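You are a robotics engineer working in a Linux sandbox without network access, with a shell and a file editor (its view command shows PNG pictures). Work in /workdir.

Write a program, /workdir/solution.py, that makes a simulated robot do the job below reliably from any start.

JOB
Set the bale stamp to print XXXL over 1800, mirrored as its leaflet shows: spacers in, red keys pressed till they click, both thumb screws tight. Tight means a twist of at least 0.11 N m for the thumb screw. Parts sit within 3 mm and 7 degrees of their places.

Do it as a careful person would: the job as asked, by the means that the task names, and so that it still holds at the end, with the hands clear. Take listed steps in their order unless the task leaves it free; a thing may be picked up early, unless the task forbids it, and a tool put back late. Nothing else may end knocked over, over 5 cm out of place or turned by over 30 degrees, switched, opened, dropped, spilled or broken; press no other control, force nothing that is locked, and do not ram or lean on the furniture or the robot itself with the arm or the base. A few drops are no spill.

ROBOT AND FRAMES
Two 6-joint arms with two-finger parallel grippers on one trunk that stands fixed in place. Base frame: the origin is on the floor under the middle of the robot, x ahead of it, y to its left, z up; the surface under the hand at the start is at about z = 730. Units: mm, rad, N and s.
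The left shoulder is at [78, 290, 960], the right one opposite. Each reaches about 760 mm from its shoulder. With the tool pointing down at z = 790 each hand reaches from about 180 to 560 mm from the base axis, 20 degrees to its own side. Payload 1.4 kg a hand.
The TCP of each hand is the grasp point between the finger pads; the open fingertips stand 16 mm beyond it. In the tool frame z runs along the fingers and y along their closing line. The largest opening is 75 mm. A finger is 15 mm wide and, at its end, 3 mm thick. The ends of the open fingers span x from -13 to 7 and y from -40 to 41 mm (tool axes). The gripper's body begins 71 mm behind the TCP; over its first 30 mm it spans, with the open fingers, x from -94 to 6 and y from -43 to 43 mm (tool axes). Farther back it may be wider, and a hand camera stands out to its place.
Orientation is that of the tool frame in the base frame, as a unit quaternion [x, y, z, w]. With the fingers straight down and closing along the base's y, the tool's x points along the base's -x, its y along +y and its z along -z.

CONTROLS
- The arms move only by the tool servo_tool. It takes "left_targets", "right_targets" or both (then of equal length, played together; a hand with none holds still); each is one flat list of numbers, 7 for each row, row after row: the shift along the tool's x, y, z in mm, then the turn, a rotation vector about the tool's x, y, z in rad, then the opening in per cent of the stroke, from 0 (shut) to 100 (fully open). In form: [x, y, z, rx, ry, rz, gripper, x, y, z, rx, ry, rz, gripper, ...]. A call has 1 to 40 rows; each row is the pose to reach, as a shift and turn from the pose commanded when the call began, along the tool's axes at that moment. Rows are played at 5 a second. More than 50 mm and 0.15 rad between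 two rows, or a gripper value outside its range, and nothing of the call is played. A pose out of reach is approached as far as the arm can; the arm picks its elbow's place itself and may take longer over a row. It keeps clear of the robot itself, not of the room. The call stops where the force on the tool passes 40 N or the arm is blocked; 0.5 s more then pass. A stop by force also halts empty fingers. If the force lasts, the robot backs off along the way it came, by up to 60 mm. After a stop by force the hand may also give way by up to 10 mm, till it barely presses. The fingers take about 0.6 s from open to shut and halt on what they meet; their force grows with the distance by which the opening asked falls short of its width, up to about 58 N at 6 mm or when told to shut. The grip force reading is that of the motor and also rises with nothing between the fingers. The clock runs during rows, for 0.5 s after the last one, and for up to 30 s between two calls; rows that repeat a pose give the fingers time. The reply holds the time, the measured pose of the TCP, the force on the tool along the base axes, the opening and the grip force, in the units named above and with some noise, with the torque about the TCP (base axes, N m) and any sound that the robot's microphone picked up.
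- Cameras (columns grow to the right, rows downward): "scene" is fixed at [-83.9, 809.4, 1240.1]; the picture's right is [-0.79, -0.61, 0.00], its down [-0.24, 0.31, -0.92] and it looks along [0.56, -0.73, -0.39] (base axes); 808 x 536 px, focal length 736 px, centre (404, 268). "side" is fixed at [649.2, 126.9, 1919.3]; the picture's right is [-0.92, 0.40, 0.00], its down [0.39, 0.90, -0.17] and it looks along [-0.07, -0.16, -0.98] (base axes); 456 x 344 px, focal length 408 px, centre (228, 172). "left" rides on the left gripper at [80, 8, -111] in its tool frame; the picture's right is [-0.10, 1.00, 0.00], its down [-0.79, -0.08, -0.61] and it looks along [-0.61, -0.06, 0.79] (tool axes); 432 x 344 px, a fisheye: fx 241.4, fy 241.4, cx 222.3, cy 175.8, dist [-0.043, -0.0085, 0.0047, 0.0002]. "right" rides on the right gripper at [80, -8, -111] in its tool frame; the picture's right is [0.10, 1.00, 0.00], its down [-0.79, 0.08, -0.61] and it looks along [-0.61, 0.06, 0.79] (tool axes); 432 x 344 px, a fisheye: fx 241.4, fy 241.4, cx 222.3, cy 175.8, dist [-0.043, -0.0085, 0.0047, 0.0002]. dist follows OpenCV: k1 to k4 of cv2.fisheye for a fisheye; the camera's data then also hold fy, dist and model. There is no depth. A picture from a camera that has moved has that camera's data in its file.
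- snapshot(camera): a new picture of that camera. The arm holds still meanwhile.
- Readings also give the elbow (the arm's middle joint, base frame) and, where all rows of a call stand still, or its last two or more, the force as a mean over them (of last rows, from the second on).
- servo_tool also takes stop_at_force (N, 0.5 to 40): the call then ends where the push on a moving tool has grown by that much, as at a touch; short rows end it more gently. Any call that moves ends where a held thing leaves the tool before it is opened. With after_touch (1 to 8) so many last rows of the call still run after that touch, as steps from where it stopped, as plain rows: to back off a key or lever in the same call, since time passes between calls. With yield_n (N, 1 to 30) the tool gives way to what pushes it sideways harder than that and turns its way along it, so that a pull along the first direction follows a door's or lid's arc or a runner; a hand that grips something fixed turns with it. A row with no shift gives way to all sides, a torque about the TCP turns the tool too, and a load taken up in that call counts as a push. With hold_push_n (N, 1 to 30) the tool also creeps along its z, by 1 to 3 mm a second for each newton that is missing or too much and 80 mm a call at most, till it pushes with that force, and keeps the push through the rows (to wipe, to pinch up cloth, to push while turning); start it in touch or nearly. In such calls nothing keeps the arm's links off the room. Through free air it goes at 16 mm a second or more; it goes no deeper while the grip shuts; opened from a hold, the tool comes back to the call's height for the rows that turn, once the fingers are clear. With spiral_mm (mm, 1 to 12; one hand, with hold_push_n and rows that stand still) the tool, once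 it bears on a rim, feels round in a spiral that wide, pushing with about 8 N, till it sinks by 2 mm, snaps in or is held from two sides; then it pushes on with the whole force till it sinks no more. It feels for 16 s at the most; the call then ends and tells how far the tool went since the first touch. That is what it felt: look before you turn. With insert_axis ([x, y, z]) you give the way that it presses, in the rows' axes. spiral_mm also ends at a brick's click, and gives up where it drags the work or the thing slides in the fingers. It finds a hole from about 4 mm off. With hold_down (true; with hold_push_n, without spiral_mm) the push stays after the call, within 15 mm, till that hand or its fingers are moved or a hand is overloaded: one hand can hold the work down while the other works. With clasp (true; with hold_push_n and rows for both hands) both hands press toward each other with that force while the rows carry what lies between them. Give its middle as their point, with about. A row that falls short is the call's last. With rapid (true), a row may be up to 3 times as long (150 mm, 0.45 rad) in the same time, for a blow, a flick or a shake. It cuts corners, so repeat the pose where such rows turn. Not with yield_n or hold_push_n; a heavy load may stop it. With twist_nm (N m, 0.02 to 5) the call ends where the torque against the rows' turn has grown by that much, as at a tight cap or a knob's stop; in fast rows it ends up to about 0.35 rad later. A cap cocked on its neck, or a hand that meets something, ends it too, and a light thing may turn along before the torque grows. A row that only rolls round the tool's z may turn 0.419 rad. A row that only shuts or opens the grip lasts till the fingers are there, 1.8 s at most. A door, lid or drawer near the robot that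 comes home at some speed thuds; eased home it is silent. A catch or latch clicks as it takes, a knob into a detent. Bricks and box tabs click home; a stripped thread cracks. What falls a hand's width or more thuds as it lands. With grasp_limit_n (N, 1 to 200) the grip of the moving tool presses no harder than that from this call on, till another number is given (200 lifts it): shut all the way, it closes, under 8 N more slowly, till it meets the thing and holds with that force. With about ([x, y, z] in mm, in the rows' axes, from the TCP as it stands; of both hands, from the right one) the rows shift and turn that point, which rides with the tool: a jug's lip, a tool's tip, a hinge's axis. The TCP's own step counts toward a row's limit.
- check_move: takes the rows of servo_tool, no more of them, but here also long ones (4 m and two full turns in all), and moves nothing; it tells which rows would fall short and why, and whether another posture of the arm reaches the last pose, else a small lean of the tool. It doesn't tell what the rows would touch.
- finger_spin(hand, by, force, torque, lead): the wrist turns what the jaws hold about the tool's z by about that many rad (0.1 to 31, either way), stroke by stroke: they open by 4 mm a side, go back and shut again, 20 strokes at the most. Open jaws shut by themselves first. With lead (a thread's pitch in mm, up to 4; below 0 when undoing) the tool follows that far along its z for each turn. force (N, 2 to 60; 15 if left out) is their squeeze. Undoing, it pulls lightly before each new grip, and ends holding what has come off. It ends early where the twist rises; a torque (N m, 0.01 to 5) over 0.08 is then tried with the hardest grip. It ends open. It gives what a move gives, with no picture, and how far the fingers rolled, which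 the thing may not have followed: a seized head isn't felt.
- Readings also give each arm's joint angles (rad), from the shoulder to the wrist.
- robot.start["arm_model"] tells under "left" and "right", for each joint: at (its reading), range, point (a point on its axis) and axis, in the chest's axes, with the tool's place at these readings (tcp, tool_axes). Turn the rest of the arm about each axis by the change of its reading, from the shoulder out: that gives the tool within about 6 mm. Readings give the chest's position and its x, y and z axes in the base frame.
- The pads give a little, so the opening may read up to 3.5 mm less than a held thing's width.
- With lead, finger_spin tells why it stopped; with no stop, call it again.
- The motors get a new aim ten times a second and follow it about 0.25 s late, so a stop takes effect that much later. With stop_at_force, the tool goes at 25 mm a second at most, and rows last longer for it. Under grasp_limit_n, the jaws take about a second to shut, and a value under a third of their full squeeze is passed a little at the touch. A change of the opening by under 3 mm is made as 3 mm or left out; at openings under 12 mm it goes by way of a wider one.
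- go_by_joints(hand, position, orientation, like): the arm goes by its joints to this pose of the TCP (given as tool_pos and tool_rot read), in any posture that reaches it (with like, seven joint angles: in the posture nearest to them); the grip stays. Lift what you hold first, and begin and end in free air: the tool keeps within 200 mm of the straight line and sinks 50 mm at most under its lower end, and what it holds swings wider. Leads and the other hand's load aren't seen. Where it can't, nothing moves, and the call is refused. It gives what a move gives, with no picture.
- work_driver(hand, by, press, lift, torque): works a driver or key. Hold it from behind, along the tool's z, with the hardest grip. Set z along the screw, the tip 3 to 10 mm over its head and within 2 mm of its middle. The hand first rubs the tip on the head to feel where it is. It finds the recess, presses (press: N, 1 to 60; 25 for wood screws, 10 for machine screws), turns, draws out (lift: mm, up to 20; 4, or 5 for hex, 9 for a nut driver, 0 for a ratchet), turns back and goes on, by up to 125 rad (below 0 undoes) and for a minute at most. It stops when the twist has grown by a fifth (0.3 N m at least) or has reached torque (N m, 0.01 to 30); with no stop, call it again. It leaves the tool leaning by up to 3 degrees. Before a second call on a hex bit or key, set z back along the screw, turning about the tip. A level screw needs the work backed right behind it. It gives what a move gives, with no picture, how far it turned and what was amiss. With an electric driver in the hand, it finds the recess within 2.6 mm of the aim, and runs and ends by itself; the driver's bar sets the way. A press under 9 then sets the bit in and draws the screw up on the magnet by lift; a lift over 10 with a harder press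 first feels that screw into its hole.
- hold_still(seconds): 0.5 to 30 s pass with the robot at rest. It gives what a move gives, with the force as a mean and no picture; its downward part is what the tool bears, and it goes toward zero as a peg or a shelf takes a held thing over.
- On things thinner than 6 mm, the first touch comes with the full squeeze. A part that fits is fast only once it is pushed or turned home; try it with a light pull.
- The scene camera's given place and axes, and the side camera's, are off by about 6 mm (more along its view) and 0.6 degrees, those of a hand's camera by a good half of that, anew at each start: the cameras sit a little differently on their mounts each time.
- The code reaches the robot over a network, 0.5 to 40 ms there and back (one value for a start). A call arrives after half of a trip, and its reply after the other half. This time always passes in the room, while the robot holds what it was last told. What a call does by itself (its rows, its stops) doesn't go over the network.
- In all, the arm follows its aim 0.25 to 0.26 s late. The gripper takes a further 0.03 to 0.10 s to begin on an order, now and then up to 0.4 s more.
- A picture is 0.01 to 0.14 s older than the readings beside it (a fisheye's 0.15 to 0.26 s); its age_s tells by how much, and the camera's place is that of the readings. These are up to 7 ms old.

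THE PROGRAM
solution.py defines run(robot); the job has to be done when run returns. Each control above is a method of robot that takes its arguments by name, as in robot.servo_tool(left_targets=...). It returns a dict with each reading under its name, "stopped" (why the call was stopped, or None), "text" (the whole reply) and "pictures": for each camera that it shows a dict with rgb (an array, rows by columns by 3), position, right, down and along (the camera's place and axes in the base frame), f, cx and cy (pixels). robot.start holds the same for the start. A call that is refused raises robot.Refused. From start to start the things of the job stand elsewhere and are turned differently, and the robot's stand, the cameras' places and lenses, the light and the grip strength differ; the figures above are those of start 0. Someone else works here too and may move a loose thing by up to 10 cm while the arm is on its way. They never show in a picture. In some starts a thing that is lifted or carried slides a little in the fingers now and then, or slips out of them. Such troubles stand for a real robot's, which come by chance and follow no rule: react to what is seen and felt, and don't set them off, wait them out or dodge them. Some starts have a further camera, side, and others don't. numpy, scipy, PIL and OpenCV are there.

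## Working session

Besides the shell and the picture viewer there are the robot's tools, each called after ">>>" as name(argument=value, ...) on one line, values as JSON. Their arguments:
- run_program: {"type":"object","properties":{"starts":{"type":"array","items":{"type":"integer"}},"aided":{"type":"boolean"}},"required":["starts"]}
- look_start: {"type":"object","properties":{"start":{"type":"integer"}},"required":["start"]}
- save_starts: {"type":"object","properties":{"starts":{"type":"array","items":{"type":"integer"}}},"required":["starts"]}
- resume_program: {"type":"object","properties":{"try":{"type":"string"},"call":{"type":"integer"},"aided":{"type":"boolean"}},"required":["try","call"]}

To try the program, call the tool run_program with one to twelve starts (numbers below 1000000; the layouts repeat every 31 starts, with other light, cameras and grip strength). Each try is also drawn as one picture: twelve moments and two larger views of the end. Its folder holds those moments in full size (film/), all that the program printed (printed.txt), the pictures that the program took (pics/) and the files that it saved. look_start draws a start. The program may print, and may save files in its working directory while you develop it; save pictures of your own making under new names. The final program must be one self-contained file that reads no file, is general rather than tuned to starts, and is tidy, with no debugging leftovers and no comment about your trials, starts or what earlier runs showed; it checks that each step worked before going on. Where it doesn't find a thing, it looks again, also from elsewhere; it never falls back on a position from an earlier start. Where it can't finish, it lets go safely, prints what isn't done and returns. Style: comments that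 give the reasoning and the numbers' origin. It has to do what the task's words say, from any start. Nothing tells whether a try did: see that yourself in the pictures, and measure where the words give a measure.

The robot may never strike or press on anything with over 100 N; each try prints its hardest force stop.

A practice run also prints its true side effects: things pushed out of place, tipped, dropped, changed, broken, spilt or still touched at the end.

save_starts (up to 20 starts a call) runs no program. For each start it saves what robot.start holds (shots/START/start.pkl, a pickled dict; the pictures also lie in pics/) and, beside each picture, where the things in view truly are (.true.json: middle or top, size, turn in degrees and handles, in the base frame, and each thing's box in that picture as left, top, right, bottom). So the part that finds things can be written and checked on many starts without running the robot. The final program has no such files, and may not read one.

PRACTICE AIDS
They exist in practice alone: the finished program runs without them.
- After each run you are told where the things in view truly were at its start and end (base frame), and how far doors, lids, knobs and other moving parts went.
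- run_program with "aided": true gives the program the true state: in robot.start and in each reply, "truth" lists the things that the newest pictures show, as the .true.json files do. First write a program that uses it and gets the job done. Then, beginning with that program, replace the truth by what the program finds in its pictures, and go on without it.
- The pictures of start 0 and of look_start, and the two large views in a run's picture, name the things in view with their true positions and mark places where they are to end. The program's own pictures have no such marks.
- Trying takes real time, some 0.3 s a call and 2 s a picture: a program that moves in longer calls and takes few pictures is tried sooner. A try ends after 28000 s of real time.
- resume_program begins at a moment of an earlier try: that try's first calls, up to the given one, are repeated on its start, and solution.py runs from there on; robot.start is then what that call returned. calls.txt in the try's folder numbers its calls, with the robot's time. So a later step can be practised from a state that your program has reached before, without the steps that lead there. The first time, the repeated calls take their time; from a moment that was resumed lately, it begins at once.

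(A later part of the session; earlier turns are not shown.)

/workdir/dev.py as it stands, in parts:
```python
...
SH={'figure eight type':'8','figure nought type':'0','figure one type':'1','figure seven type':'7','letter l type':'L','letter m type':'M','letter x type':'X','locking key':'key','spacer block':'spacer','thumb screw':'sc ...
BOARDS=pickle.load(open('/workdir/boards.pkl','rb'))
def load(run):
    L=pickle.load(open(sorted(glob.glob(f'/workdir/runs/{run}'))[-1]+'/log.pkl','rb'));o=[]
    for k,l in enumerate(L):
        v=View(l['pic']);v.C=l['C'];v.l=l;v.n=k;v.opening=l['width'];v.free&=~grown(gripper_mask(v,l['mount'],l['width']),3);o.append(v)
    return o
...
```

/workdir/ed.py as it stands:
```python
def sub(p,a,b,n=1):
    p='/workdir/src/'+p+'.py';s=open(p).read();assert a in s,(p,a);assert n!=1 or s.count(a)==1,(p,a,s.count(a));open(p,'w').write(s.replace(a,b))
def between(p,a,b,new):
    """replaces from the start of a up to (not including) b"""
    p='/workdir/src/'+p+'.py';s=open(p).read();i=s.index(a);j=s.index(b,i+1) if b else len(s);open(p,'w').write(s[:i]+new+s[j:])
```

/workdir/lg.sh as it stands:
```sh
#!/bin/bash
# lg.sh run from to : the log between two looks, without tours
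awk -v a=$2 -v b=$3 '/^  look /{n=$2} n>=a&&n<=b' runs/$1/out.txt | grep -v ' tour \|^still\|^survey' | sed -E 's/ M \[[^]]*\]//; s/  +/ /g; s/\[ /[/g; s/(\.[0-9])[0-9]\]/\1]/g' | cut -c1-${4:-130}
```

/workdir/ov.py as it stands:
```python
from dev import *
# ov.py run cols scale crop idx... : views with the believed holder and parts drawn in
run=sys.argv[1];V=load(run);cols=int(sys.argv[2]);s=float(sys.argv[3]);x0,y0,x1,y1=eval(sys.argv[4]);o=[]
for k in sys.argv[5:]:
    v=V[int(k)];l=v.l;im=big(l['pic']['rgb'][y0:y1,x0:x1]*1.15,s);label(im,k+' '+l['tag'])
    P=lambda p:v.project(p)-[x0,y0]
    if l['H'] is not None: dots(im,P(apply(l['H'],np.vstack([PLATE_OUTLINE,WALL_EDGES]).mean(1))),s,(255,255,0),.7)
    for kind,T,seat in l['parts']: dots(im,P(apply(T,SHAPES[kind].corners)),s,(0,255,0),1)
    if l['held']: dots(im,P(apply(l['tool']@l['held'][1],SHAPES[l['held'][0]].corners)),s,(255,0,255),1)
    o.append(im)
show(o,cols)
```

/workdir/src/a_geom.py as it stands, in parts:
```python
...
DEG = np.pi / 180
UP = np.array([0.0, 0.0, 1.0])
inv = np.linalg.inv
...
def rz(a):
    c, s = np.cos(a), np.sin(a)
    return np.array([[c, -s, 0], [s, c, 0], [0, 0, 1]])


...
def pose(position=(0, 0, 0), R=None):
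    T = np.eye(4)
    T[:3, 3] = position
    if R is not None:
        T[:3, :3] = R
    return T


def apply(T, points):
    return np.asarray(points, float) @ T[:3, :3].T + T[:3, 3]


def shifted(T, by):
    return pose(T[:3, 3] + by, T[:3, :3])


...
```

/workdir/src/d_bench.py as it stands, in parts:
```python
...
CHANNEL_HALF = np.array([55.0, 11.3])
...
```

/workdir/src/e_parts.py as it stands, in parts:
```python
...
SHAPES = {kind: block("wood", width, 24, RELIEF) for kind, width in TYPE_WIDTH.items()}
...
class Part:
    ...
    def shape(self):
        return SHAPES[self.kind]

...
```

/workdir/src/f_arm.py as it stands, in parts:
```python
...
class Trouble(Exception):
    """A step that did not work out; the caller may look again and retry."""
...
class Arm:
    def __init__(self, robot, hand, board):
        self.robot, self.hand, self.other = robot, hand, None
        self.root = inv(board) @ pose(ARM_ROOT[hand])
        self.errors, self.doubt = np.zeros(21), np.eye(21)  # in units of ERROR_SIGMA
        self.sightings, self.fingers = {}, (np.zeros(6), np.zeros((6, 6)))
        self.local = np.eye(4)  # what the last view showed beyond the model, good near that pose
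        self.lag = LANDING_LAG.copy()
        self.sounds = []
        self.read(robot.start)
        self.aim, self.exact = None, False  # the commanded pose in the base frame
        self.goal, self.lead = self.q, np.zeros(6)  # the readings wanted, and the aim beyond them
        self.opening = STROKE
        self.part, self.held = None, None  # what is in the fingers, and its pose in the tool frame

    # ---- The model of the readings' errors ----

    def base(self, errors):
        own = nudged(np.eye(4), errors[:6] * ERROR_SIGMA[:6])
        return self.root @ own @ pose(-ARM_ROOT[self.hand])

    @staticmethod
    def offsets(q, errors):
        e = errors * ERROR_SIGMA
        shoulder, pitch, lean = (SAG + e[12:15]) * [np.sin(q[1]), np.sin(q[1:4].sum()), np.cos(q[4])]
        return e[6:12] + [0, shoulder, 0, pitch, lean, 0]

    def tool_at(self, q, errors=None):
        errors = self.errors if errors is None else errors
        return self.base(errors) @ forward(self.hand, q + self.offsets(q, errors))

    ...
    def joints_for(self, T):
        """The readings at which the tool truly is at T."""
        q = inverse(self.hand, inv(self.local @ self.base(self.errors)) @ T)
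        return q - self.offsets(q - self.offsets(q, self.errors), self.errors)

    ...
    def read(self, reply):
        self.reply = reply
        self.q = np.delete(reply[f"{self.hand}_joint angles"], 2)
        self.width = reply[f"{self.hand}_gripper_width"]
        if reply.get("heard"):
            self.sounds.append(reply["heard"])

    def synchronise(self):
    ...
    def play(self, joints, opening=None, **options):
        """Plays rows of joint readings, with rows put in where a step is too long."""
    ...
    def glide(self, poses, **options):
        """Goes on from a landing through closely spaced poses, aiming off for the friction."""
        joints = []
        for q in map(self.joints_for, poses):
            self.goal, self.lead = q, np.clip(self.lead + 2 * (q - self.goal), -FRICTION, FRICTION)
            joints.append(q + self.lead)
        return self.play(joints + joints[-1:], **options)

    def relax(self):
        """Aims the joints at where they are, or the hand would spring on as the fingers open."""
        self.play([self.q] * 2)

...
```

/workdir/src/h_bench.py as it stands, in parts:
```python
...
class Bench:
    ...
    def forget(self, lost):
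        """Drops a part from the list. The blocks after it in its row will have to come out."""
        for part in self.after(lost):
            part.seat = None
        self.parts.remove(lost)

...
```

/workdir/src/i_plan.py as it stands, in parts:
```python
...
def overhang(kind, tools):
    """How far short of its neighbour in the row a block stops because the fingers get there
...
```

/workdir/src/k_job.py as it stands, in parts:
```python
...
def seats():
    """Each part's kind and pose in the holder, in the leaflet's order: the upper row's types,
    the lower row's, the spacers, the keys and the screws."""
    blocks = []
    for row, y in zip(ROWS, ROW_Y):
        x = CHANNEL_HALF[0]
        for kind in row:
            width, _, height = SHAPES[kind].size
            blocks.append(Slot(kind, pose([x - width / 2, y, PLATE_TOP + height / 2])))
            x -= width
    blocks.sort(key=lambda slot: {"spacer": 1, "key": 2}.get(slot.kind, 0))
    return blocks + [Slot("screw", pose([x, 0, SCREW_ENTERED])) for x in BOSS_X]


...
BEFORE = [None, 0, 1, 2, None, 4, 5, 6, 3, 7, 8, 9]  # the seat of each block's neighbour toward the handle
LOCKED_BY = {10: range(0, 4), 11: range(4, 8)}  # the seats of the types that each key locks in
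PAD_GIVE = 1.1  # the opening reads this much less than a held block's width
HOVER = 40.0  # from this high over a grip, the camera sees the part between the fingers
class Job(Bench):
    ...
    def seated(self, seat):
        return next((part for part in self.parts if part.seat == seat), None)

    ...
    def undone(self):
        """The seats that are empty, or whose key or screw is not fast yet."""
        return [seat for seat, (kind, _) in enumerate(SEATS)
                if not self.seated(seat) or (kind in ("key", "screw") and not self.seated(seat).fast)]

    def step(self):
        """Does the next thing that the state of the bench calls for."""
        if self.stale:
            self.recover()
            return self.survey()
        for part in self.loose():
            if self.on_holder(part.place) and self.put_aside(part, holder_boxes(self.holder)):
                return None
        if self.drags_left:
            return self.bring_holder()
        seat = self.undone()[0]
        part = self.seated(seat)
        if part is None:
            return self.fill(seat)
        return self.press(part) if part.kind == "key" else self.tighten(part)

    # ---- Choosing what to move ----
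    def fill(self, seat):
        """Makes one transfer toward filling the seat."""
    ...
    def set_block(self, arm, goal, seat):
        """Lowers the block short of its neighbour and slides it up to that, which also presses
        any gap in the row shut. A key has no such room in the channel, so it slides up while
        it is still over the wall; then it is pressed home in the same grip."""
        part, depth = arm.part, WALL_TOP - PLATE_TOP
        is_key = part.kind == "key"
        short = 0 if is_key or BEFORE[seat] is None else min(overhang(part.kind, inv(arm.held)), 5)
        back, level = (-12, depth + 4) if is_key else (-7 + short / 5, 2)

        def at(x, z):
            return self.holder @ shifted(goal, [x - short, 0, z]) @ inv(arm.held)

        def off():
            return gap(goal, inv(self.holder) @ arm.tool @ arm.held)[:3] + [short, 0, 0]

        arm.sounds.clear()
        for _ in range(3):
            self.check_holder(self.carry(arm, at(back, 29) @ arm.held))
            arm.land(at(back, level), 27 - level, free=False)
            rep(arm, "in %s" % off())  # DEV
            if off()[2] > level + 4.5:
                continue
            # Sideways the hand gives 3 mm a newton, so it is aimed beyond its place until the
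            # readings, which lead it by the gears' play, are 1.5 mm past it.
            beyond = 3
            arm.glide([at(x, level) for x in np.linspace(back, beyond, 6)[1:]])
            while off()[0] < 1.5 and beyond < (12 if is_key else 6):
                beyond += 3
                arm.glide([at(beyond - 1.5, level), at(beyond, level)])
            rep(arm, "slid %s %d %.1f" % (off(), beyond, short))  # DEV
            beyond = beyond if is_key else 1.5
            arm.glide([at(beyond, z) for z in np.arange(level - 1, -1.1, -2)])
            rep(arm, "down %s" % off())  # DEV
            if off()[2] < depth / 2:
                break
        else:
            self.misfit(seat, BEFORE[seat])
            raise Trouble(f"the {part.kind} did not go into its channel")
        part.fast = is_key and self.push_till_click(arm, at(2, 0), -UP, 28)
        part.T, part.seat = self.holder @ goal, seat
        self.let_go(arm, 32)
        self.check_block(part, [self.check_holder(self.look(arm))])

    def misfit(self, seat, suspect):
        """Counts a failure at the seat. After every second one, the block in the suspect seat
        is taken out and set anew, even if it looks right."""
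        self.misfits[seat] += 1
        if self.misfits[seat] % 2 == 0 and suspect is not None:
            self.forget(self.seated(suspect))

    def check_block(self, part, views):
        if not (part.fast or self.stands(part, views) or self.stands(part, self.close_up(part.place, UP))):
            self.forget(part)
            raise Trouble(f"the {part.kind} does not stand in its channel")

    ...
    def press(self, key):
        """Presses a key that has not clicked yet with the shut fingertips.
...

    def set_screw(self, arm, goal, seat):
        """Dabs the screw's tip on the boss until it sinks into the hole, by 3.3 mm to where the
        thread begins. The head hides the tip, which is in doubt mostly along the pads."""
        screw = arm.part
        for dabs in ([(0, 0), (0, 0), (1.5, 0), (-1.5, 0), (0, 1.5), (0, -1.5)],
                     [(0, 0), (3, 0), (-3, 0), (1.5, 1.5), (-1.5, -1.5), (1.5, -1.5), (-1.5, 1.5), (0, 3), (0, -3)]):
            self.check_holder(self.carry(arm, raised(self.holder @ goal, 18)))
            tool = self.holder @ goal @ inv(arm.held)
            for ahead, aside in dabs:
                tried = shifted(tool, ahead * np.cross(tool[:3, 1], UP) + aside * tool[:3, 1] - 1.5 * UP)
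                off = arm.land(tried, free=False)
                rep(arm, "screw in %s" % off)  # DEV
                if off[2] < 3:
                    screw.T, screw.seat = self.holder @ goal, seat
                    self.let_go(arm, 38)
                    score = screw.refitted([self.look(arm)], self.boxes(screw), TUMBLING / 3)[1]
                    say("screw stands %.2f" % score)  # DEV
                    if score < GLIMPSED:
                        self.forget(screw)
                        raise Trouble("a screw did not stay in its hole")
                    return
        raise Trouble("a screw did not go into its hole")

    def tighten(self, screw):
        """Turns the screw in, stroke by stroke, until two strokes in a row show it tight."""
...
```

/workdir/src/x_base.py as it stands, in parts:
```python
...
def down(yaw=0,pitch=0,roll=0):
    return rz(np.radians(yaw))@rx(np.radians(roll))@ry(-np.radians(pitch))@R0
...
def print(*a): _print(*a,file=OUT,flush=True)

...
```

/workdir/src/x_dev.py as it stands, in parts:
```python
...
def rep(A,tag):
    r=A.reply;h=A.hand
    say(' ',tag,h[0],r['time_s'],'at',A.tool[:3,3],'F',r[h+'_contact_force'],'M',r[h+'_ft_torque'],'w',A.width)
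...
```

```bash
cd /workdir && cat > t22.py <<'E'
from dev import *
import collections
D=collections.defaultdict(list)
for run in ['017_start12','017_start20','022_start0','022_start28','022_start30']:
    L=pickle.load(open(f'runs/{run}/log.pkl','rb'));E=collections.defaultdict(list)
    for l in L[-28:]:
        h=[t for t in l['truth'] or [] if 'holder' in t['name']]
        if not h: continue
        H=pose(np.array(h[0]['centre'])*[1,1,0]+[0,0,740],rz(h[0]['yaw']*DEG))@pose([-39,0,0])
        for t in l['truth']:
            if t['name'] in SH and 756<t['centre'][2]<762:
                p=apply(inv(H),t['centre']);E[np.sign(round(p[1]/20)),SH[t['name']],round(p[0]/20) if SH[t['name']] in 'X0screw' else 0].append(p[0])
    for k in E: D[k].append(np.mean(E[k]))
for k in sorted(D,key=lambda k:(k[0],-np.mean(D[k]))): print(k[:2],np.array(D[k]).round(1),np.mean(D[k]).round(2))
E
python t22.py; grep -h -B2 "  press " runs/022_start{9,28,30}/out.txt | grep -v "look\|^--\|step" | sed -E 's/ at \[[^]]*\]//g; s/ M \[[^]]*\]//g; s/ +/ /g' | cut -c1-90 | grep -v "w 0.0" | head -24
```

```text
(np.int64(-1), '1') [47.5 47.6 47.8 47.6 47.2] 47.55
(np.int64(-1), '8') [30.1 30.4 30.  30.3 30. ] 30.18
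(np.int64(-1), '0') [10.4 10.2 10.5] 10.34
(np.int64(-1), '0') [9.3 9.4 9.4 9.9 9.5] 9.49
(np.int64(-1), '0') [-12.  -11.7 -12.3 -11.7 -12.1] -11.97
(np.int64(-1), 'spacer') [-31.  -30.7 -31.  -30.4 -30.9] -30.77
(np.int64(-1), 'key') [-48.  -48.1 -48.  -48.  -47.9] -47.99
(np.int64(0), 'screw') [85.6 85.3 86.3 86.  86. ] 85.87
(np.int64(0), 'screw') [-86.  -86.3 -86.  -86.  -86. ] -86.05
(np.int64(1), 'X') [44.5 45.  45.  45.1 45.2] 44.96
(np.int64(1), 'X') [24.4 25.  24.9 25.1 25.2] 24.91
(np.int64(1), 'X') [4.4 5.  4.8 5.1 5.3] 4.91
(np.int64(1), 'L') [-14.7 -13.8 -14.5 -14.  -14.1] -14.21
(np.int64(1), 'spacer') [-32.  -31.2 -31.7 -31.  -30.9] -31.36
(np.int64(1), 'key') [-47.9 -47.9 -48.  -47.9 -48. ] -47.93
 down [ 1.03 -0.21 -0.09] r 804.7 F [-3.4, -1.5, 5.4] w 20.9
EVENT 808.6 None snap
 press 12 r 808.6 F [-1.0, 3.2, 12.8] w 20.8
 slid [ 1.55 -0.22 12.31] 3 0.0 r 872.3 F [0.1, 1.6, -0.3] w 20.4
 down [ 1.31 -0.22 -1.83] r 874.6 F [0.7, 0.8, 5.7] w 20.4
 press 24 r 883.7 F [-3.1, 2.5, 28.4] w 20.4
 slid [ 1.68 -0.69 11.19] 3 0.0 r 1184.5 F [2.0, 2.3, -0.9] w 20.4
 down [ 1.78 -0.63 -0.73] r 1186.8 F [-0.2, 0.5, 5.2] w 20.4
 press 24 r 1196.0 F [-4.3, 2.7, 28.4] w 20.4
 slid [ 1.56 -1.13 11.52] 3 0.0 r 1491.5 F [-0.4, 1.5, -0.5] w 20.4
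 down [ 1.4 -1.34 -1.96] r 1493.8 F [0.4, 0.8, 5.7] w 20.4
 press 24 r 1503.0 F [-1.9, 3.2, 28.2] w 20.4
 down [2.3 0.78 1.39] r 956.6 F [-3.4, -0.4, 4.1] w 20.8
EVENT 960.6 None snap
 press 12 r 960.6 F [-1.4, -1.6, 12.8] w 20.8
 slid [ 1.62 -0.37 13.45] 3 0.0 r 1002.3 F [2.0, 2.2, -0.7] w 20.8
 down [ 2.03 -0.63 0.08] r 1004.6 F [0.1, -0.3, 2.4] w 20.8
 press 30 r 1016.6 F [-3.2, 2.6, 30.6] w 20.8
EVENT 1037.4 None snap
 down [ 1.86 -0.85 0.35] l 675.7 F [0.9, 1.1, 5.5] w 20.9
EVENT 679.7 None snap
 press 12 l 679.7 F [0.8, 2.9, 15.5] w 20.9
 slid [ 2.42 -0.44 12.62] 3 0.0 l 716.0 F [-0.6, 0.1, -0.6] w 20.9
 down [ 3.77 -0.13 1.02] l 718.3 F [-1.4, 1.8, 6.6] w 20.9
```

View /workdir/runs/022_start28/film.png

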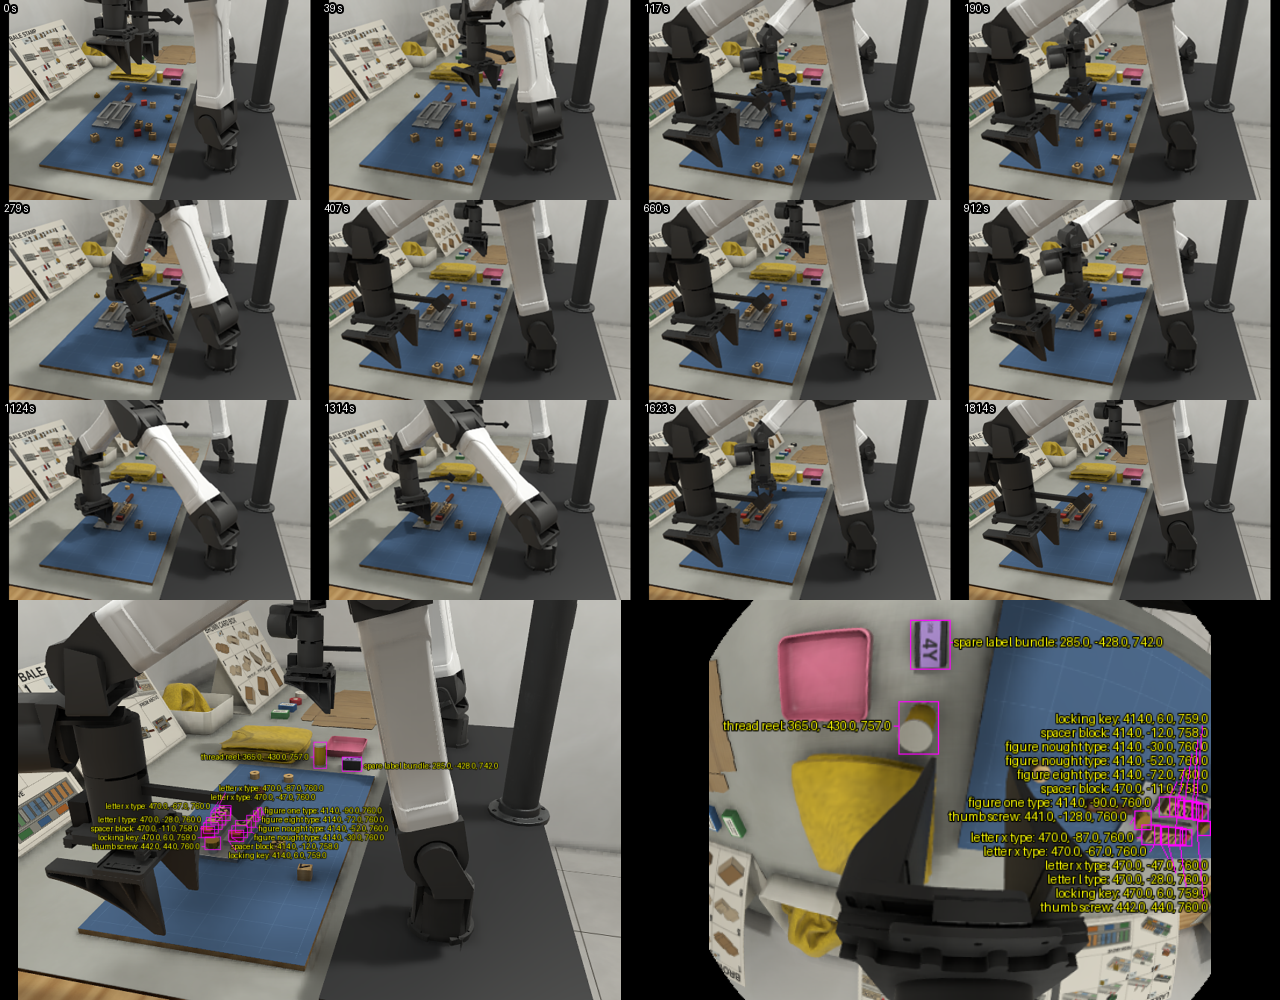

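```bash
cd /workdir && python - <<'E'
from ed import *
between('k_job','''    @staticmethod
    def push_till_click''','''    def set_screw(''','''    def press_home(self, arm, goal):
        """Draws the held key back against the channel's end, as it latches only there, and
        presses it down. Each 3 mm of aim add about 4 N; the click comes at 12 to 20 N."""
        def at(x, z):
            return self.holder @ shifted(goal, [x, 0, z]) @ inv(arm.held)

        arm.glide([at(x, 0) for x in (2, 0, -1.5, -3)])
        for depth in range(3, 40, 3):
            if "snap" in arm.sounds or not arm.exact or arm.reply[f"{arm.hand}_contact_force"][2] > 30:
                break
            arm.play([arm.joints_for(at(-3, rest - depth)) + arm.lead for rest in (2, 1, 0, 0)])
        rep(arm, "press %d" % depth)  # DEV
        arm.relax()
        return "snap" in arm.sounds

''')
sub('k_job','''        short = 0 if is_key or BEFORE[seat] is None else min(overhang(part.kind, inv(arm.held)), 5)
        back, level = (-12, depth + 4) if is_key else (-7 + short / 5, 2)
''','''        short = 0 if BEFORE[seat] is None else min(overhang(part.kind, inv(arm.held)), 5)
        short, back, level = (-SLACK, -12, depth + 4) if is_key else (short, -7 + short / 5, 2)
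''')
sub('k_job','''        arm.sounds.clear()
''','''        arm.sounds = ""
''')
sub('k_job','''            if off()[2] < depth / 2:
                break
        else:
            self.misfit(seat, BEFORE[seat])
            raise Trouble(f"the {part.kind} did not go into its channel")
        part.fast = is_key and self.push_till_click(arm, at(2, 0), -UP, 28)
        part.T, part.seat = self.holder @ goal, seat
''','''            if off()[2] < depth / 2 and (not is_key or self.press_home(arm, goal)):
                break
        else:
            self.misfits[seat] += 1
            if self.misfits[seat] % 2 == 0 and BEFORE[seat] is not None:
                self.forget(self.seated(BEFORE[seat]))  # it is set anew, even if it looks right
            raise Trouble(f"the {part.kind} did not go home")
        part.T, part.seat, part.fast = self.holder @ goal, seat, is_key
''')
between('k_job','''    def misfit(''','''    def check_block''','')
sub('k_job','''        part = self.seated(seat)
        if part is None:
            return self.fill(seat)
        return self.press(part) if part.kind == "key" else self.tighten(part)
''','''        return self.tighten(self.seated(seat)) if self.seated(seat) else self.fill(seat)
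''')
sub('k_job','''        """The seats that are empty, or whose key or screw is not fast yet."""''','''        """The seats that are empty, or whose screw is not tight yet."""''')
sub('k_job','''(kind in ("key", "screw") and not''','''(kind == "screw" and not''')
sub('k_job','''            width, _, height = SHAPES[kind].size
            blocks''','''            width, _, height = SHAPES[kind].size
            if kind == "key":
                x = width - CHANNEL_HALF[0]
            blocks''')
sub('k_job','''PAD_GIVE =''','''SLACK = 2.0  # a closed-up row ends this far short of its key
PAD_GIVE =''')
sub('f_arm','self.sounds = []','self.sounds = ""')
sub('f_arm','''        if reply.get("heard"):
            self.sounds.append(reply["heard"])
''','''        self.sounds += str(reply.get("heard") or "")
''')
E
grep -h -A4 "proofread" runs/022_start*/out.txt | grep stands | awk '{printf "%s:%s ",$2,$3}'; echo; ./lg.sh 022_start0 115 117; ./lg.sh 022_start16 139 141;  python ov.py 022_start0 3 2 100,20,340,240 115 116 167
```

```text
X:0.94 X:0.94 X:0.92 L:0.93 1:0.94 8:0.95 0:0.94 0:0.93 1:0.20 1:0.21 1:0.95 8:0.95 0:0.95 0:0.94 X:0.94 X:0.92 X:0.93 L:0.93 1:0.94 8:0.95 0:0.95 0:0.95 1:0.92 8:0.95 0:0.94 0:0.93 1:0.28 1:0.36 X:0.93 X:0.95 X:0.94 L:0.94 1:0.93 8:0.95 0:0.95 0:0.94 1:0.94 8:0.94 0:0.87 0:0.93 1:0.94 8:0.94 0:0.90 0:0.94 X:0.87 X:0.94 X:0.93 L:0.93 1:0.90 8:0.96 0:0.95 0:0.94 X:0.95 X:0.94 X:0.95 L:0.93 1:0.93 8:0.95 0:0.94 0:0.96 1:0.94 8:0.94 0:0.93 0:0.94 X:0.94 X:0.93 X:0.93 L:0.92 1:0.94 8:0.95 0:0.94 0:0.93 1:0.94 8:0.95 0:0.94 0:0.95 1:0.92 8:0.93 0:0.94 0:0.90 1:0.94 8:0.94 0:0.95 0:0.95 1:0.94 8:0.94 0:0.94 0:0.95 X:0.95 X:0.94 X:0.94 L:0.93 1:0.94 8:0.95 0:0.94 0:0.95 1:0.94 8:0.95 0:0.93 0:0.94 1:0.94 8:0.95 0:0.93 0:0.94 
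 look 115 r proofread [1.01 0.18 0.0] 0.80 0.04 [70.66 -26.42 28.4] STALE
stands 1 0.20
gone? key [65.38 -127.65 11. ] 0.12511605 0.68503445
 look 116 r check_block [0.39 -0.21 0.2] 0.81 0.09 [70.66 -26.42 28.4] STALE
stands 1 0.21
TROUBLE the 1 does not stand in its channel
step at call 445
 look 139 r proofread [0.76 0.95 0.8] 0.82 0.12 [58.06 2.36 18.1] 
stands 1 0.28
 look 140 r check_block [-0.12 -0.06 0.4] 0.81 0.10 [58.06 2.36 18.1] 
stands 1 0.36
TROUBLE the 1 does not stand in its channel
step at call 522
```

View /workdir/v/a.png

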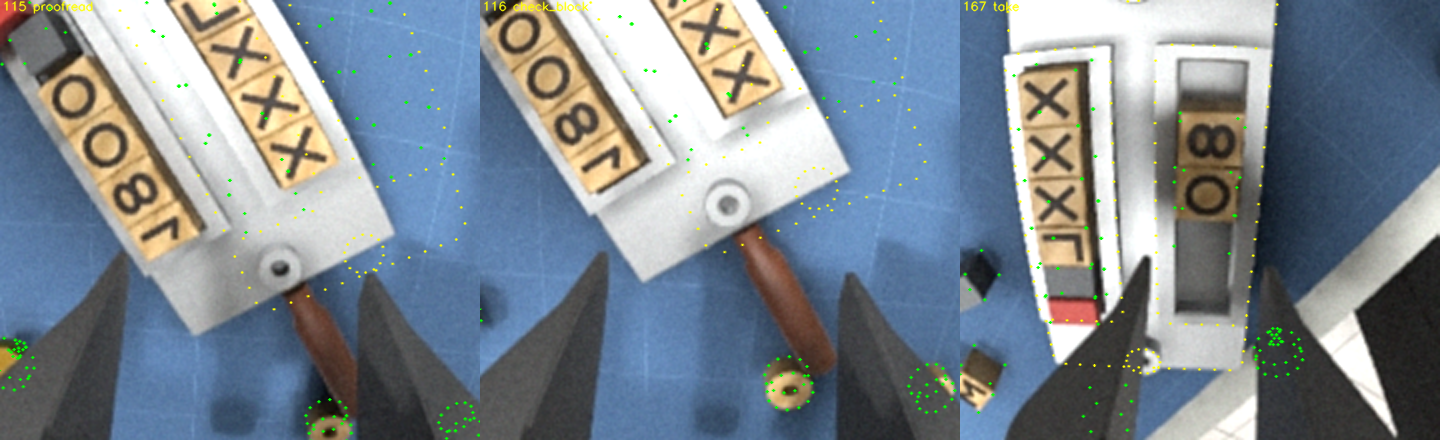

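```bash
cd /workdir && ./lg.sh 022_start0 111 114; ./lg.sh 022_start16 135 138; grep -h EVENT runs/022_start*/out.txt | cut -d' ' -f3- | sed -E 's/row [0-9]+//; s/(left|right) hand//' | sort | uniq -c
```

```text
step at call 430
transfer key [44.11 -73.32 19. ] [0. 0. 1.] right 1.23 False tilt 0 [70. -125. 11.] [0. 0. 1.]
 look 112 r take [0.72 0.48 -0.0] 0.83 0.69 [70.66 -26.42 28.4] 
refit [-0.61 0.35 0. 0. 0. 0.0] 0.67
 shut r 1113.6 at [43.57 -72.72 37.9] F [-0.7, -0.4, 2.0] w 21.1
 land r carry h12 off [1.3 -0.9 3. ] lag [-1 -9 0 15 5 -7] [0.0, -0.7, 1.9] [0.63 0.65 1.7 0.78 1.53 1.7]
 look 113 r carry [0.41 0.09 0.2] 0.77 0.04 [70.66 -26.42 28.4] 
in hand [-0.75 0.50 0.5]
 land r put_down h25 off [-6.4 -6.8 14.4] lag [1 -25 -14 53 -48 -5] [-0.3, -2.7, 25.4] [0.63 0.69 1.71 0.73 1.48 1.7]
 down r 1120.7 at [64.33 -131.39 45.4] F [-0.3, -2.7, 25.4] w 21.1
 look 114 r put_down [0.62 0.35 0.1] 0.78 0.06 [70.66 -26.42 28.4] 
put [2.54 4.85 0. -0. 0. 0.0] 0.60
step at call 441
gone? key [65.38 -127.65 11. ] 0.19888316 0.64432704
step at call 506
transfer key [23.38 -38. 19. ] [0. 0. 1.] right 1.28 False tilt 0 [35. -100. 11.] [0. 0. 1.]
 look 136 r take [-0.27 0.6 0.5] 0.81 0.52 [58.06 2.36 18.1] 
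refit [0.82 -0.1 0. 0. 0. 0.0] 0.64
 shut r 1336.4 at [22.73 -38.18 37.1] F [-1.8, 0.7, 2.9] w 21.0
 look 137 r carry [0.63 0.07 0.2 ] 0.79 0.28 [58.06 2.36 18.1] 
in hand [-0.25 0.41 0.4]
 down r 1349.6 at [36.87 -98.76 31.0] F [-0.1, 0.1, 0.4] w 21.0
 look 138 r put_down [0.75 -0.05 0.1] 0.81 0.27 [58.06 2.36 18.1] 
put [1.33 0.7 0. -0. -0. 0.0] 0.69
step at call 518
     10 None snap
      3 stopped in  (): the held thing left the tool; the commanded pose is now the measured one None
     12 stopped in  (): the torque grew by the amount asked; the commanded pose is now the measured one None
```

```bash
cd /workdir && ./lg.sh 022_start0 239 241; ./lg.sh 022_start0 253 255; echo ==28; grep "gone?" runs/022_start28/out.txt | head -4;  ./lg.sh 022_start28 129 129; echo ==21; ./lg.sh 022_start21 99 100; echo ==7; ./lg.sh 022_start7 105 109; echo ==9; ./lg.sh 022_start9 18 19
```

```text
 look 239 r tighten [-0.74 -0.67 0.0] 0.89 0.58 [84.7 -63.52 33.5] 
 stroke 180 [-1. 0. -5. 11. -3. -6.] r 2431.8 at [156.72 -17.27 43.9] F [2.4, 0.8, 1.5] w 24.3
 look 240 r tighten [-1.16 -0.96 -0.1] 0.89 0.58 [84.93 -63.62 33.7] 
 stroke 179 [0. -1. 1. -5. -11. -9.] r 2452.7 at [154.41 -15.66 43.0] F [2.0, 0.2, 1.6] w 24.3
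 look 241 r tighten [-1.16 -0.52 -0.0] 0.89 0.58 [84.86 -63.67 33.6] 
TROUBLE the fingers did not close on the screw's head
step at call 937
step at call 962
transfer screw [177.54 42.31 11. ] [0. 0. -1.] right 5.19 False tilt 50 [245. -75. 12.9] [-0.86 -0.5 -0.0]
 look 254 r take [0.18 0.08 1.5] 0.84 0.60 [84.92 -64.04 33.5] 
refit [1.17 -5.15 0. 0. 0. -0.3 ] 0.48
 shut r 2569.7 at [180.53 28.4 19.2 ] F [-1.5, -0.6, 3.1] w 23.5
 look 255 r carry [0.27 2.12 0.1] 0.78 0.66 [84.94 -63.52 33.6] 
in hand [1.00 0.33 0.3]
EVENT 2578.6 stopped in row 5 (right hand): the held thing left the tool; the commanded pose is now the measured one None
TROUBLE a part slipped out of the fingers
step at call 970
gone? screw [178.71 37.16 11. ] 0.0 1.0
==28
gone? screw [  -1.8  -142.18   11.  ] 0.0 1.0
gone? screw [  -1.8  -142.18   11.  ] 0.0 1.0
gone? screw [151.74 208.2    1.  ] 0.0 1.0
gone? screw [151.74 208.2    1.  ] 0.0 1.0
 look 129 r take [-1.11 -0.18 0.5] 0.76 0.00 [-9.28 53.41 -1.3] 
refit [-0.26 -0.59 0. -0. 0. 0.2] 0.60
 shut r 1387.5 at [145.64 204.42 8.9 ] F [0.8, 1.5, 3.1] w 23.7
EVENT 1389.6 stopped in row 7 (right hand): the held thing left the tool; the commanded pose is now the measured one None
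TROUBLE a part slipped out of the fingers
step at call 531
==21
 look 99 r put_down [-0.59 -0.53 0.7] 0.73 0.53 [58.07 2.36 17.3] 
put [-0.31 -1.84 0. 0. -0. 0.0] 0.69
step at call 375
transfer key [244.95 -51.42 7. ] [0.96 0.27 -0. ] right 1.49 False tilt -36 [245. -50. 11.4] [0.06 0.03 1. ]
 look 100 r take [0.2 0.74 -0.0] 0.86 0.76 [58.25 1.6 18.0] 
refit [-0.12 -0.1 0. -0. 0. -0.0] 0.73
 land r close_on h28 off [-7.4 -2.5 18.1] lag [6 -23 -8 73 -32 9] [-0.6, 3.5, 24.9] [-0.18 0.97 1.52 0.97 1. 1.0]
TROUBLE the fingers came down on something
step at call 378
==7
 look 105 l proofread [-1.37 0.2 0.7 ] 0.78 0.60 [90.1 -59.44 9.0] 
stands 1 0.94
stands 8 0.95
stands 0 0.94
stands 0 0.95
transfer key [-34.3 -123.84 11. ] [-0. -0. 1.] left 0.32 True tilt 12 [47.21 -94.5 19. ] [0. 0. 1.]
 look 106 l take [0.35 1.2 1.0] 0.78 0.67 [89.28 -59.44 9.0] 
refit [-0.04 0.07 0. 0. 0. -0.0] 0.68
 shut l 1014.0 at [-38.09 -123.54 33.5 ] F [0.9, -0.1, 6.7] w 20.7
 look 107 l carry [0.31 0.29 0.5] 0.79 0.68 [89.87 -59.19 9.0] 
in hand [1.50 0.46 0.6]
 in [-11.68 1.25 15.9] l 1021.0 at [31.39 -95.69 56.4] F [-0.7, 0.2, 1.1] w 20.7
 slid [0.27 -3.06 13.2] 12 0.0 l 1026.1 at [44.8 -97.73 53.8] F [-1.6, 4.9, 1.1] w 20.7
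 down [0.99 -2.36 6.9] l 1028.5 at [45.36 -96.97 47.6] F [-1.9, 2.3, 14.8] w 20.7
 look 108 l carry [-0.28 0.13 0.5] 0.79 0.67 [90.04 -59.17 9.1 ] 
in hand [0.25 0.61 0.6]
 land l set_block h13 off [1. 0.5 7.9] lag [4 -17 -9 23 11 12] [-0.6, 1.1, 17.1] [0.67 0.86 1.29 0.78 1.44 -0.7]
 in [-10.85 0.44 21.9] l 1034.6 at [32.23 -96.47 62.2 ] F [-0.6, 1.1, 17.1] w 20.7
 look 109 l carry [-0.19 -0.18 -0.4] 0.78 0.63 [90.08 -59.25 9.1 ] 
in hand [-0.25 0.60 0.6]
 in [-12.71 0.57 14.9] l 1040.5 at [30.74 -96.56 55.4] F [0.3, -0.2, 0.9] w 20.7
 slid [0.39 -2.86 13.6] 12 0.0 l 1045.7 at [45.09 -97.6 54.2] F [-1.2, 5.0, 0.1] w 20.7
 down [0.64 -2.54 6.2] l 1048.0 at [45.33 -97.2 46.9] F [-1.0, 2.5, 13.4] w 20.7
TROUBLE the key did not go into its channel
step at call 413
==9
 look 18 r study [0.91 -0.09 0.0] 0.76 0.86 [-0.45 60.19 0.0] 
ring [0.12 0.1 0.1]
step at call 44
drag [70. -120. 0. 0. 0. 0.2] ['key', '0']
transfer key [160.52 -34.07 11. ] [0. 0. 1.] right 1.06 False tilt 0 [210. -75. 11.] [0. 0. 1.]
gone? key [160.52 -34.07 11. ] 0.0 1.0
 look 19 r take [-0.53 -0.18 0.2] 0.76 0.48 [-0.06 59.1 0.6] STALE
refit [-5.3 2.9 0. 0. 0. -0.3] 0.06
TROUBLE the key is not where it was
step at call 47
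gone? key [160.52 -34.07 11. ] 0.0 1.0
```

```bash
cd /workdir && grep -n -B1 -A6 "transfer screw" runs/022_start0/out.txt | sed -E 's/ at \[[^]]*\]//g; s/ M \[[^]]*\]//g; s/ +/ /g' | grep "transfer\|screw in\|in hand\|stands" | cut -c1-130 | head -16; cat > tru.py <<'E'
from dev import *
run=sys.argv[1];L=pickle.load(open(f'runs/{run}/log.pkl','rb'));W=BOARDS[int(run.split('start')[1])%31]
for k in sys.argv[3:]:
    l=L[int(k)];print(k,l['tag'],[(SH[t['name']],apply(inv(W),t['centre']).round().tolist(),t['yaw'],t['tilt']) for t in l['truth'] if SH.get(t['name']) in sys.argv[2].split(',')])
E
grep -n "look 23[0-9]" runs/022_start0/out.txt | cut -c1-40 | head -10; python tru.py 022_start0 screw 234 235 236 237 238 239 240 241 254 255; python tru.py 022_start7 spacer,key 105 107 108 109;  python tru.py 022_start28 screw 129 140; python ov.py 022_start0 4 1.5 100,20,340,240 236 237 241 254; cp v/a.png v/b.png; python ov.py 022_start21 2 1.5 0,0,432,344 100; cp v/a.png v/c.png; python ov.py 022_start7 2 1.5 100,20,340,240 105 108; python - <<'E'
import cv2,numpy as np
b,c,a=[cv2.imread(f'/workdir/v/{n}.png') for n in 'bca']
M=np.zeros((b.shape[0]+c.shape[0],b.shape[1],3),np.uint8);M[:b.shape[0]]=b;M[b.shape[0]:,:c.shape[1]]=c;M[b.shape[0]:b.shape[0]+a.shape[0],c.shape[1]:c.shape[1]+a.shape[1]]=a;cv2.imwrite('/workdir/v/a.png',M)
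E
```

```text
587:transfer screw [ 215.74 -142.01 11. ] [0. 0. 1.] right 0.04 True tilt -12 [ 16.12 -117.42 25.7 ] [0. 0. 1.]
592-in hand [0.25 0.40 0.40]
593- screw in [0.85 0.48 1.95] r 2075.5 F [-1.4, -1.5, 5.1] w 23.8
631:transfer screw [ 54.13 -174.5 1. ] [0. 0. 1.] right 0.04 True tilt 12 [156.37 -15.78 25.7 ] [0. 0. 1.]
636-in hand [-0.25 0.59 0.61]
670:transfer screw [177.54 42.31 11. ] [ 0. 0. -1.] right 5.19 False tilt 50 [245. -75. 12.94] [-0.86 -0.5 -0.07]
675-in hand [1.00 0.33 0.37]
699:transfer screw [ 222.09 -102.41 11. ] [ 0. 0. -1.] right 5.11 False tilt -36 [ 210. -125. 12.94] [ 0.71 0.71 -0.07]
704-in hand [0.25 0.68 0.68]
709:transfer screw [ 204.37 -118.14 11.8 ] [ 0.7 0.72 -0. ] right 0.46 True tilt -36 [157.62 -16.3 25.7 ] [0. 0. 1.]
714-in hand [-0.75 0.46 0.56]
715- screw in [-0.24 0.12 1.92] r 2725.3 F [1.3, 1.0, -0.2] w 23.8
616:  look 230 l tighten [-0.57 -0.23  0
618:  look 231 l tighten [-0.19 -0.21  0
620:  look 232 l tighten [-0.11  0.03  0
622:  look 233 l tighten [-0.49  0.27  0
625:  look 234 l tighten [-0.25  0.06 -0
629:  look 235 l tighten [-0.14  0.1   0
632:  look 236 r take [-0.42  0.75 -0.13
635:  look 237 r carry [-0.11 -0.07 -0.1
639:  look 238 r set_screw [-0.58 -0.19 
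643:  look 239 r tighten [-0.74 -0.67  0
234 tighten [('screw', [55.0, -174.0, 1.0], -100.0, 0), ('screw', [14.0, -111.0, 20.0], -145.0, 0)]
235 tighten [('screw', [55.0, -174.0, 1.0], -100.0, 0), ('screw', [14.0, -111.0, 20.0], -145.0, 0)]
236 take [('screw', [55.0, -174.0, 1.0], -100.0, 0), ('screw', [14.0, -111.0, 20.0], -145.0, 0)]
237 carry [('screw', [158.0, -16.0, 44.0], -72.0, 0), ('screw', [14.0, -111.0, 20.0], -145.0, 0)]
238 set_screw [('screw', [157.0, -16.0, 28.0], -72.0, 14), ('screw', [14.0, -111.0, 20.0], -145.0, 0)]
239 tighten [('screw', [157.0, -16.0, 28.0], -72.0, 14), ('screw', [14.0, -111.0, 20.0], -145.0, 0)]
240 tighten [('screw', [157.0, -16.0, 28.0], 107.0, 14), ('screw', [14.0, -111.0, 20.0], -145.0, 0)]
241 tighten [('screw', [178.0, 42.0, 11.0], 134.0, 180), ('screw', [14.0, -111.0, 20.0], -145.0, 0)]
254 take [('screw', [178.0, 42.0, 11.0], 134.0, 180), ('screw', [14.0, -111.0, 20.0], -145.0, 0)]
255 carry [('screw', [247.0, -72.0, 38.0], 32.0, 94), ('screw', [14.0, -111.0, 20.0], -145.0, 0)]
105 proofread [('spacer', [59.0, -91.0, 20.0], 14.0, 55), ('spacer', [56.0, -36.0, 18.0], -81.0, 0), ('key', [39.0, -39.0, 19.0], -81.0, 0), ('key', [-34.0, -123.0, 11.0], -90.0, 0)]
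107 carry [('spacer', [59.0, -91.0, 20.0], 14.0, 55), ('spacer', [56.0, -36.0, 18.0], -81.0, 0), ('key', [39.0, -39.0, 19.0], -81.0, 0), ('key', [38.0, -95.0, 49.0], -81.0, 1)]
108 carry [('spacer', [54.0, -90.0, 20.0], 8.0, 49), ('spacer', [56.0, -36.0, 18.0], -81.0, 0), ('key', [39.0, -39.0, 19.0], -81.0, 0), ('key', [37.0, -95.0, 49.0], -81.0, 1)]
109 carry [('spacer', [55.0, -91.0, 20.0], 9.0, 53), ('spacer', [56.0, -36.0, 18.0], -81.0, 0), ('key', [39.0, -39.0, 19.0], -81.0, 0), ('key', [37.0, -96.0, 46.0], -81.0, 1)]
129 take [('screw', [152.0, 208.0, 1.0], 94.0, 180), ('screw', [-95.0, 55.0, 20.0], 27.0, 0)]
140 tour [('screw', [180.0, 175.0, -2.0], 147.0, 52), ('screw', [-95.0, 55.0, 20.0], 27.0, 0)]Traceback (most recent call last):
  File "<stdin>", line 3, in <module>
ValueError: could not broadcast input array from shape (330,720,3) into shape (330,144,3)
```

View /workdir/v/a.png

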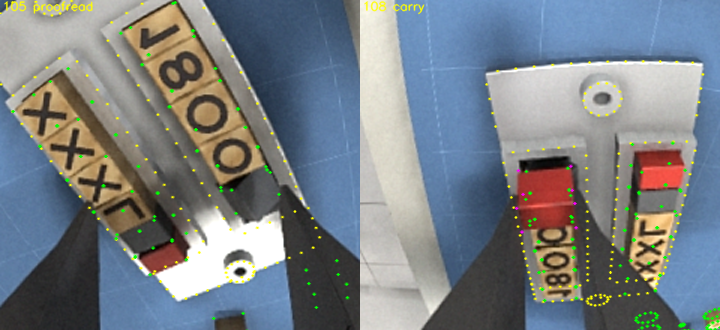

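```bash
cd /workdir && sed -n 636,646p runs/022_start0/out.txt | sed -E 's/ M \[[^]]*\]//g; s/ +/ /g' | cut -c1-130; grep "transfer screw" runs/022_start28/out.txt| sed -E 's/ +/ /g'; python ov.py 022_start0 4 1.5 100,20,340,240 237 238 254 255; cp v/a.png v/b.png; python ov.py 022_start21 1 1.5 0,0,432,344 100; cp v/a.png v/c.png; python ov.py 022_start28 1 1.5 0,0,432,344 129; python - <<'E'
import cv2,numpy as np
b,c,a=[cv2.imread(f'/workdir/v/{n}.png') for n in 'bca']
M=np.zeros((b.shape[0]+c.shape[0],b.shape[1],3),np.uint8);M[:b.shape[0]]=b;M[b.shape[0]:,:c.shape[1]]=c;M[b.shape[0]:b.shape[0]+a.shape[0],c.shape[1]:c.shape[1]+a.shape[1]]=a;cv2.imwrite('/workdir/v/a.png',M)
E
```

```text
in hand [-0.25 0.59 0.61]
 land r set_screw h12 off [ 1.5 -4.4 2.9] lag [ 1 -7 -8 39 7 9] [0.0, 0.8, 12.5] [ 0.43 0.82 1.45 0.67 1.5 -0.09]
 screw in [ 1.49 -4.45 2.87] r 2409.1 at [159.16 -21.86 45.81] F [0.0, 0.8, 12.5] w 23.2
 look 238 r set_screw [-0.58 -0.19 0.06] 0.83 0.74 [ 85. -63.62 33.59] 
screw stands 0.69
step at call 915
tighten right 210.0 180.0
 look 239 r tighten [-0.74 -0.67 0.06] 0.89 0.58 [ 84.7 -63.52 33.51] 
 stroke 180 [-1. 0. -5. 11. -3. -6.] r 2431.8 at [156.72 -17.27 43.99] F [2.4, 0.8, 1.5] w 24.3
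 look 240 r tighten [-1.16 -0.96 -0.13] 0.89 0.58 [ 84.93 -63.62 33.71] 
 stroke 179 [ 0. -1. 1. -5. -11. -9.] r 2452.7 at [154.41 -15.66 43.09] F [2.0, 0.2, 1.6] w 24.3
transfer screw [ -1.8 -142.18 11. ] [0. 0. 1.] left 0.04 True tilt -12 [-96.5 48.53 25.7 ] [0. 0. 1.]
transfer screw [152. 208.79 1. ] [ 0. 0. -1.] right 5.23 False tilt 50 [140. 0. 12.94] [-0.96 -0.26 -0.07]
transfer screw [179.98 172.86 -1.18] [-0.32 0.72 0.62] right 1.35 True tilt 12 [76.37 50.79 25.7 ] [0. 0. 1.]
```

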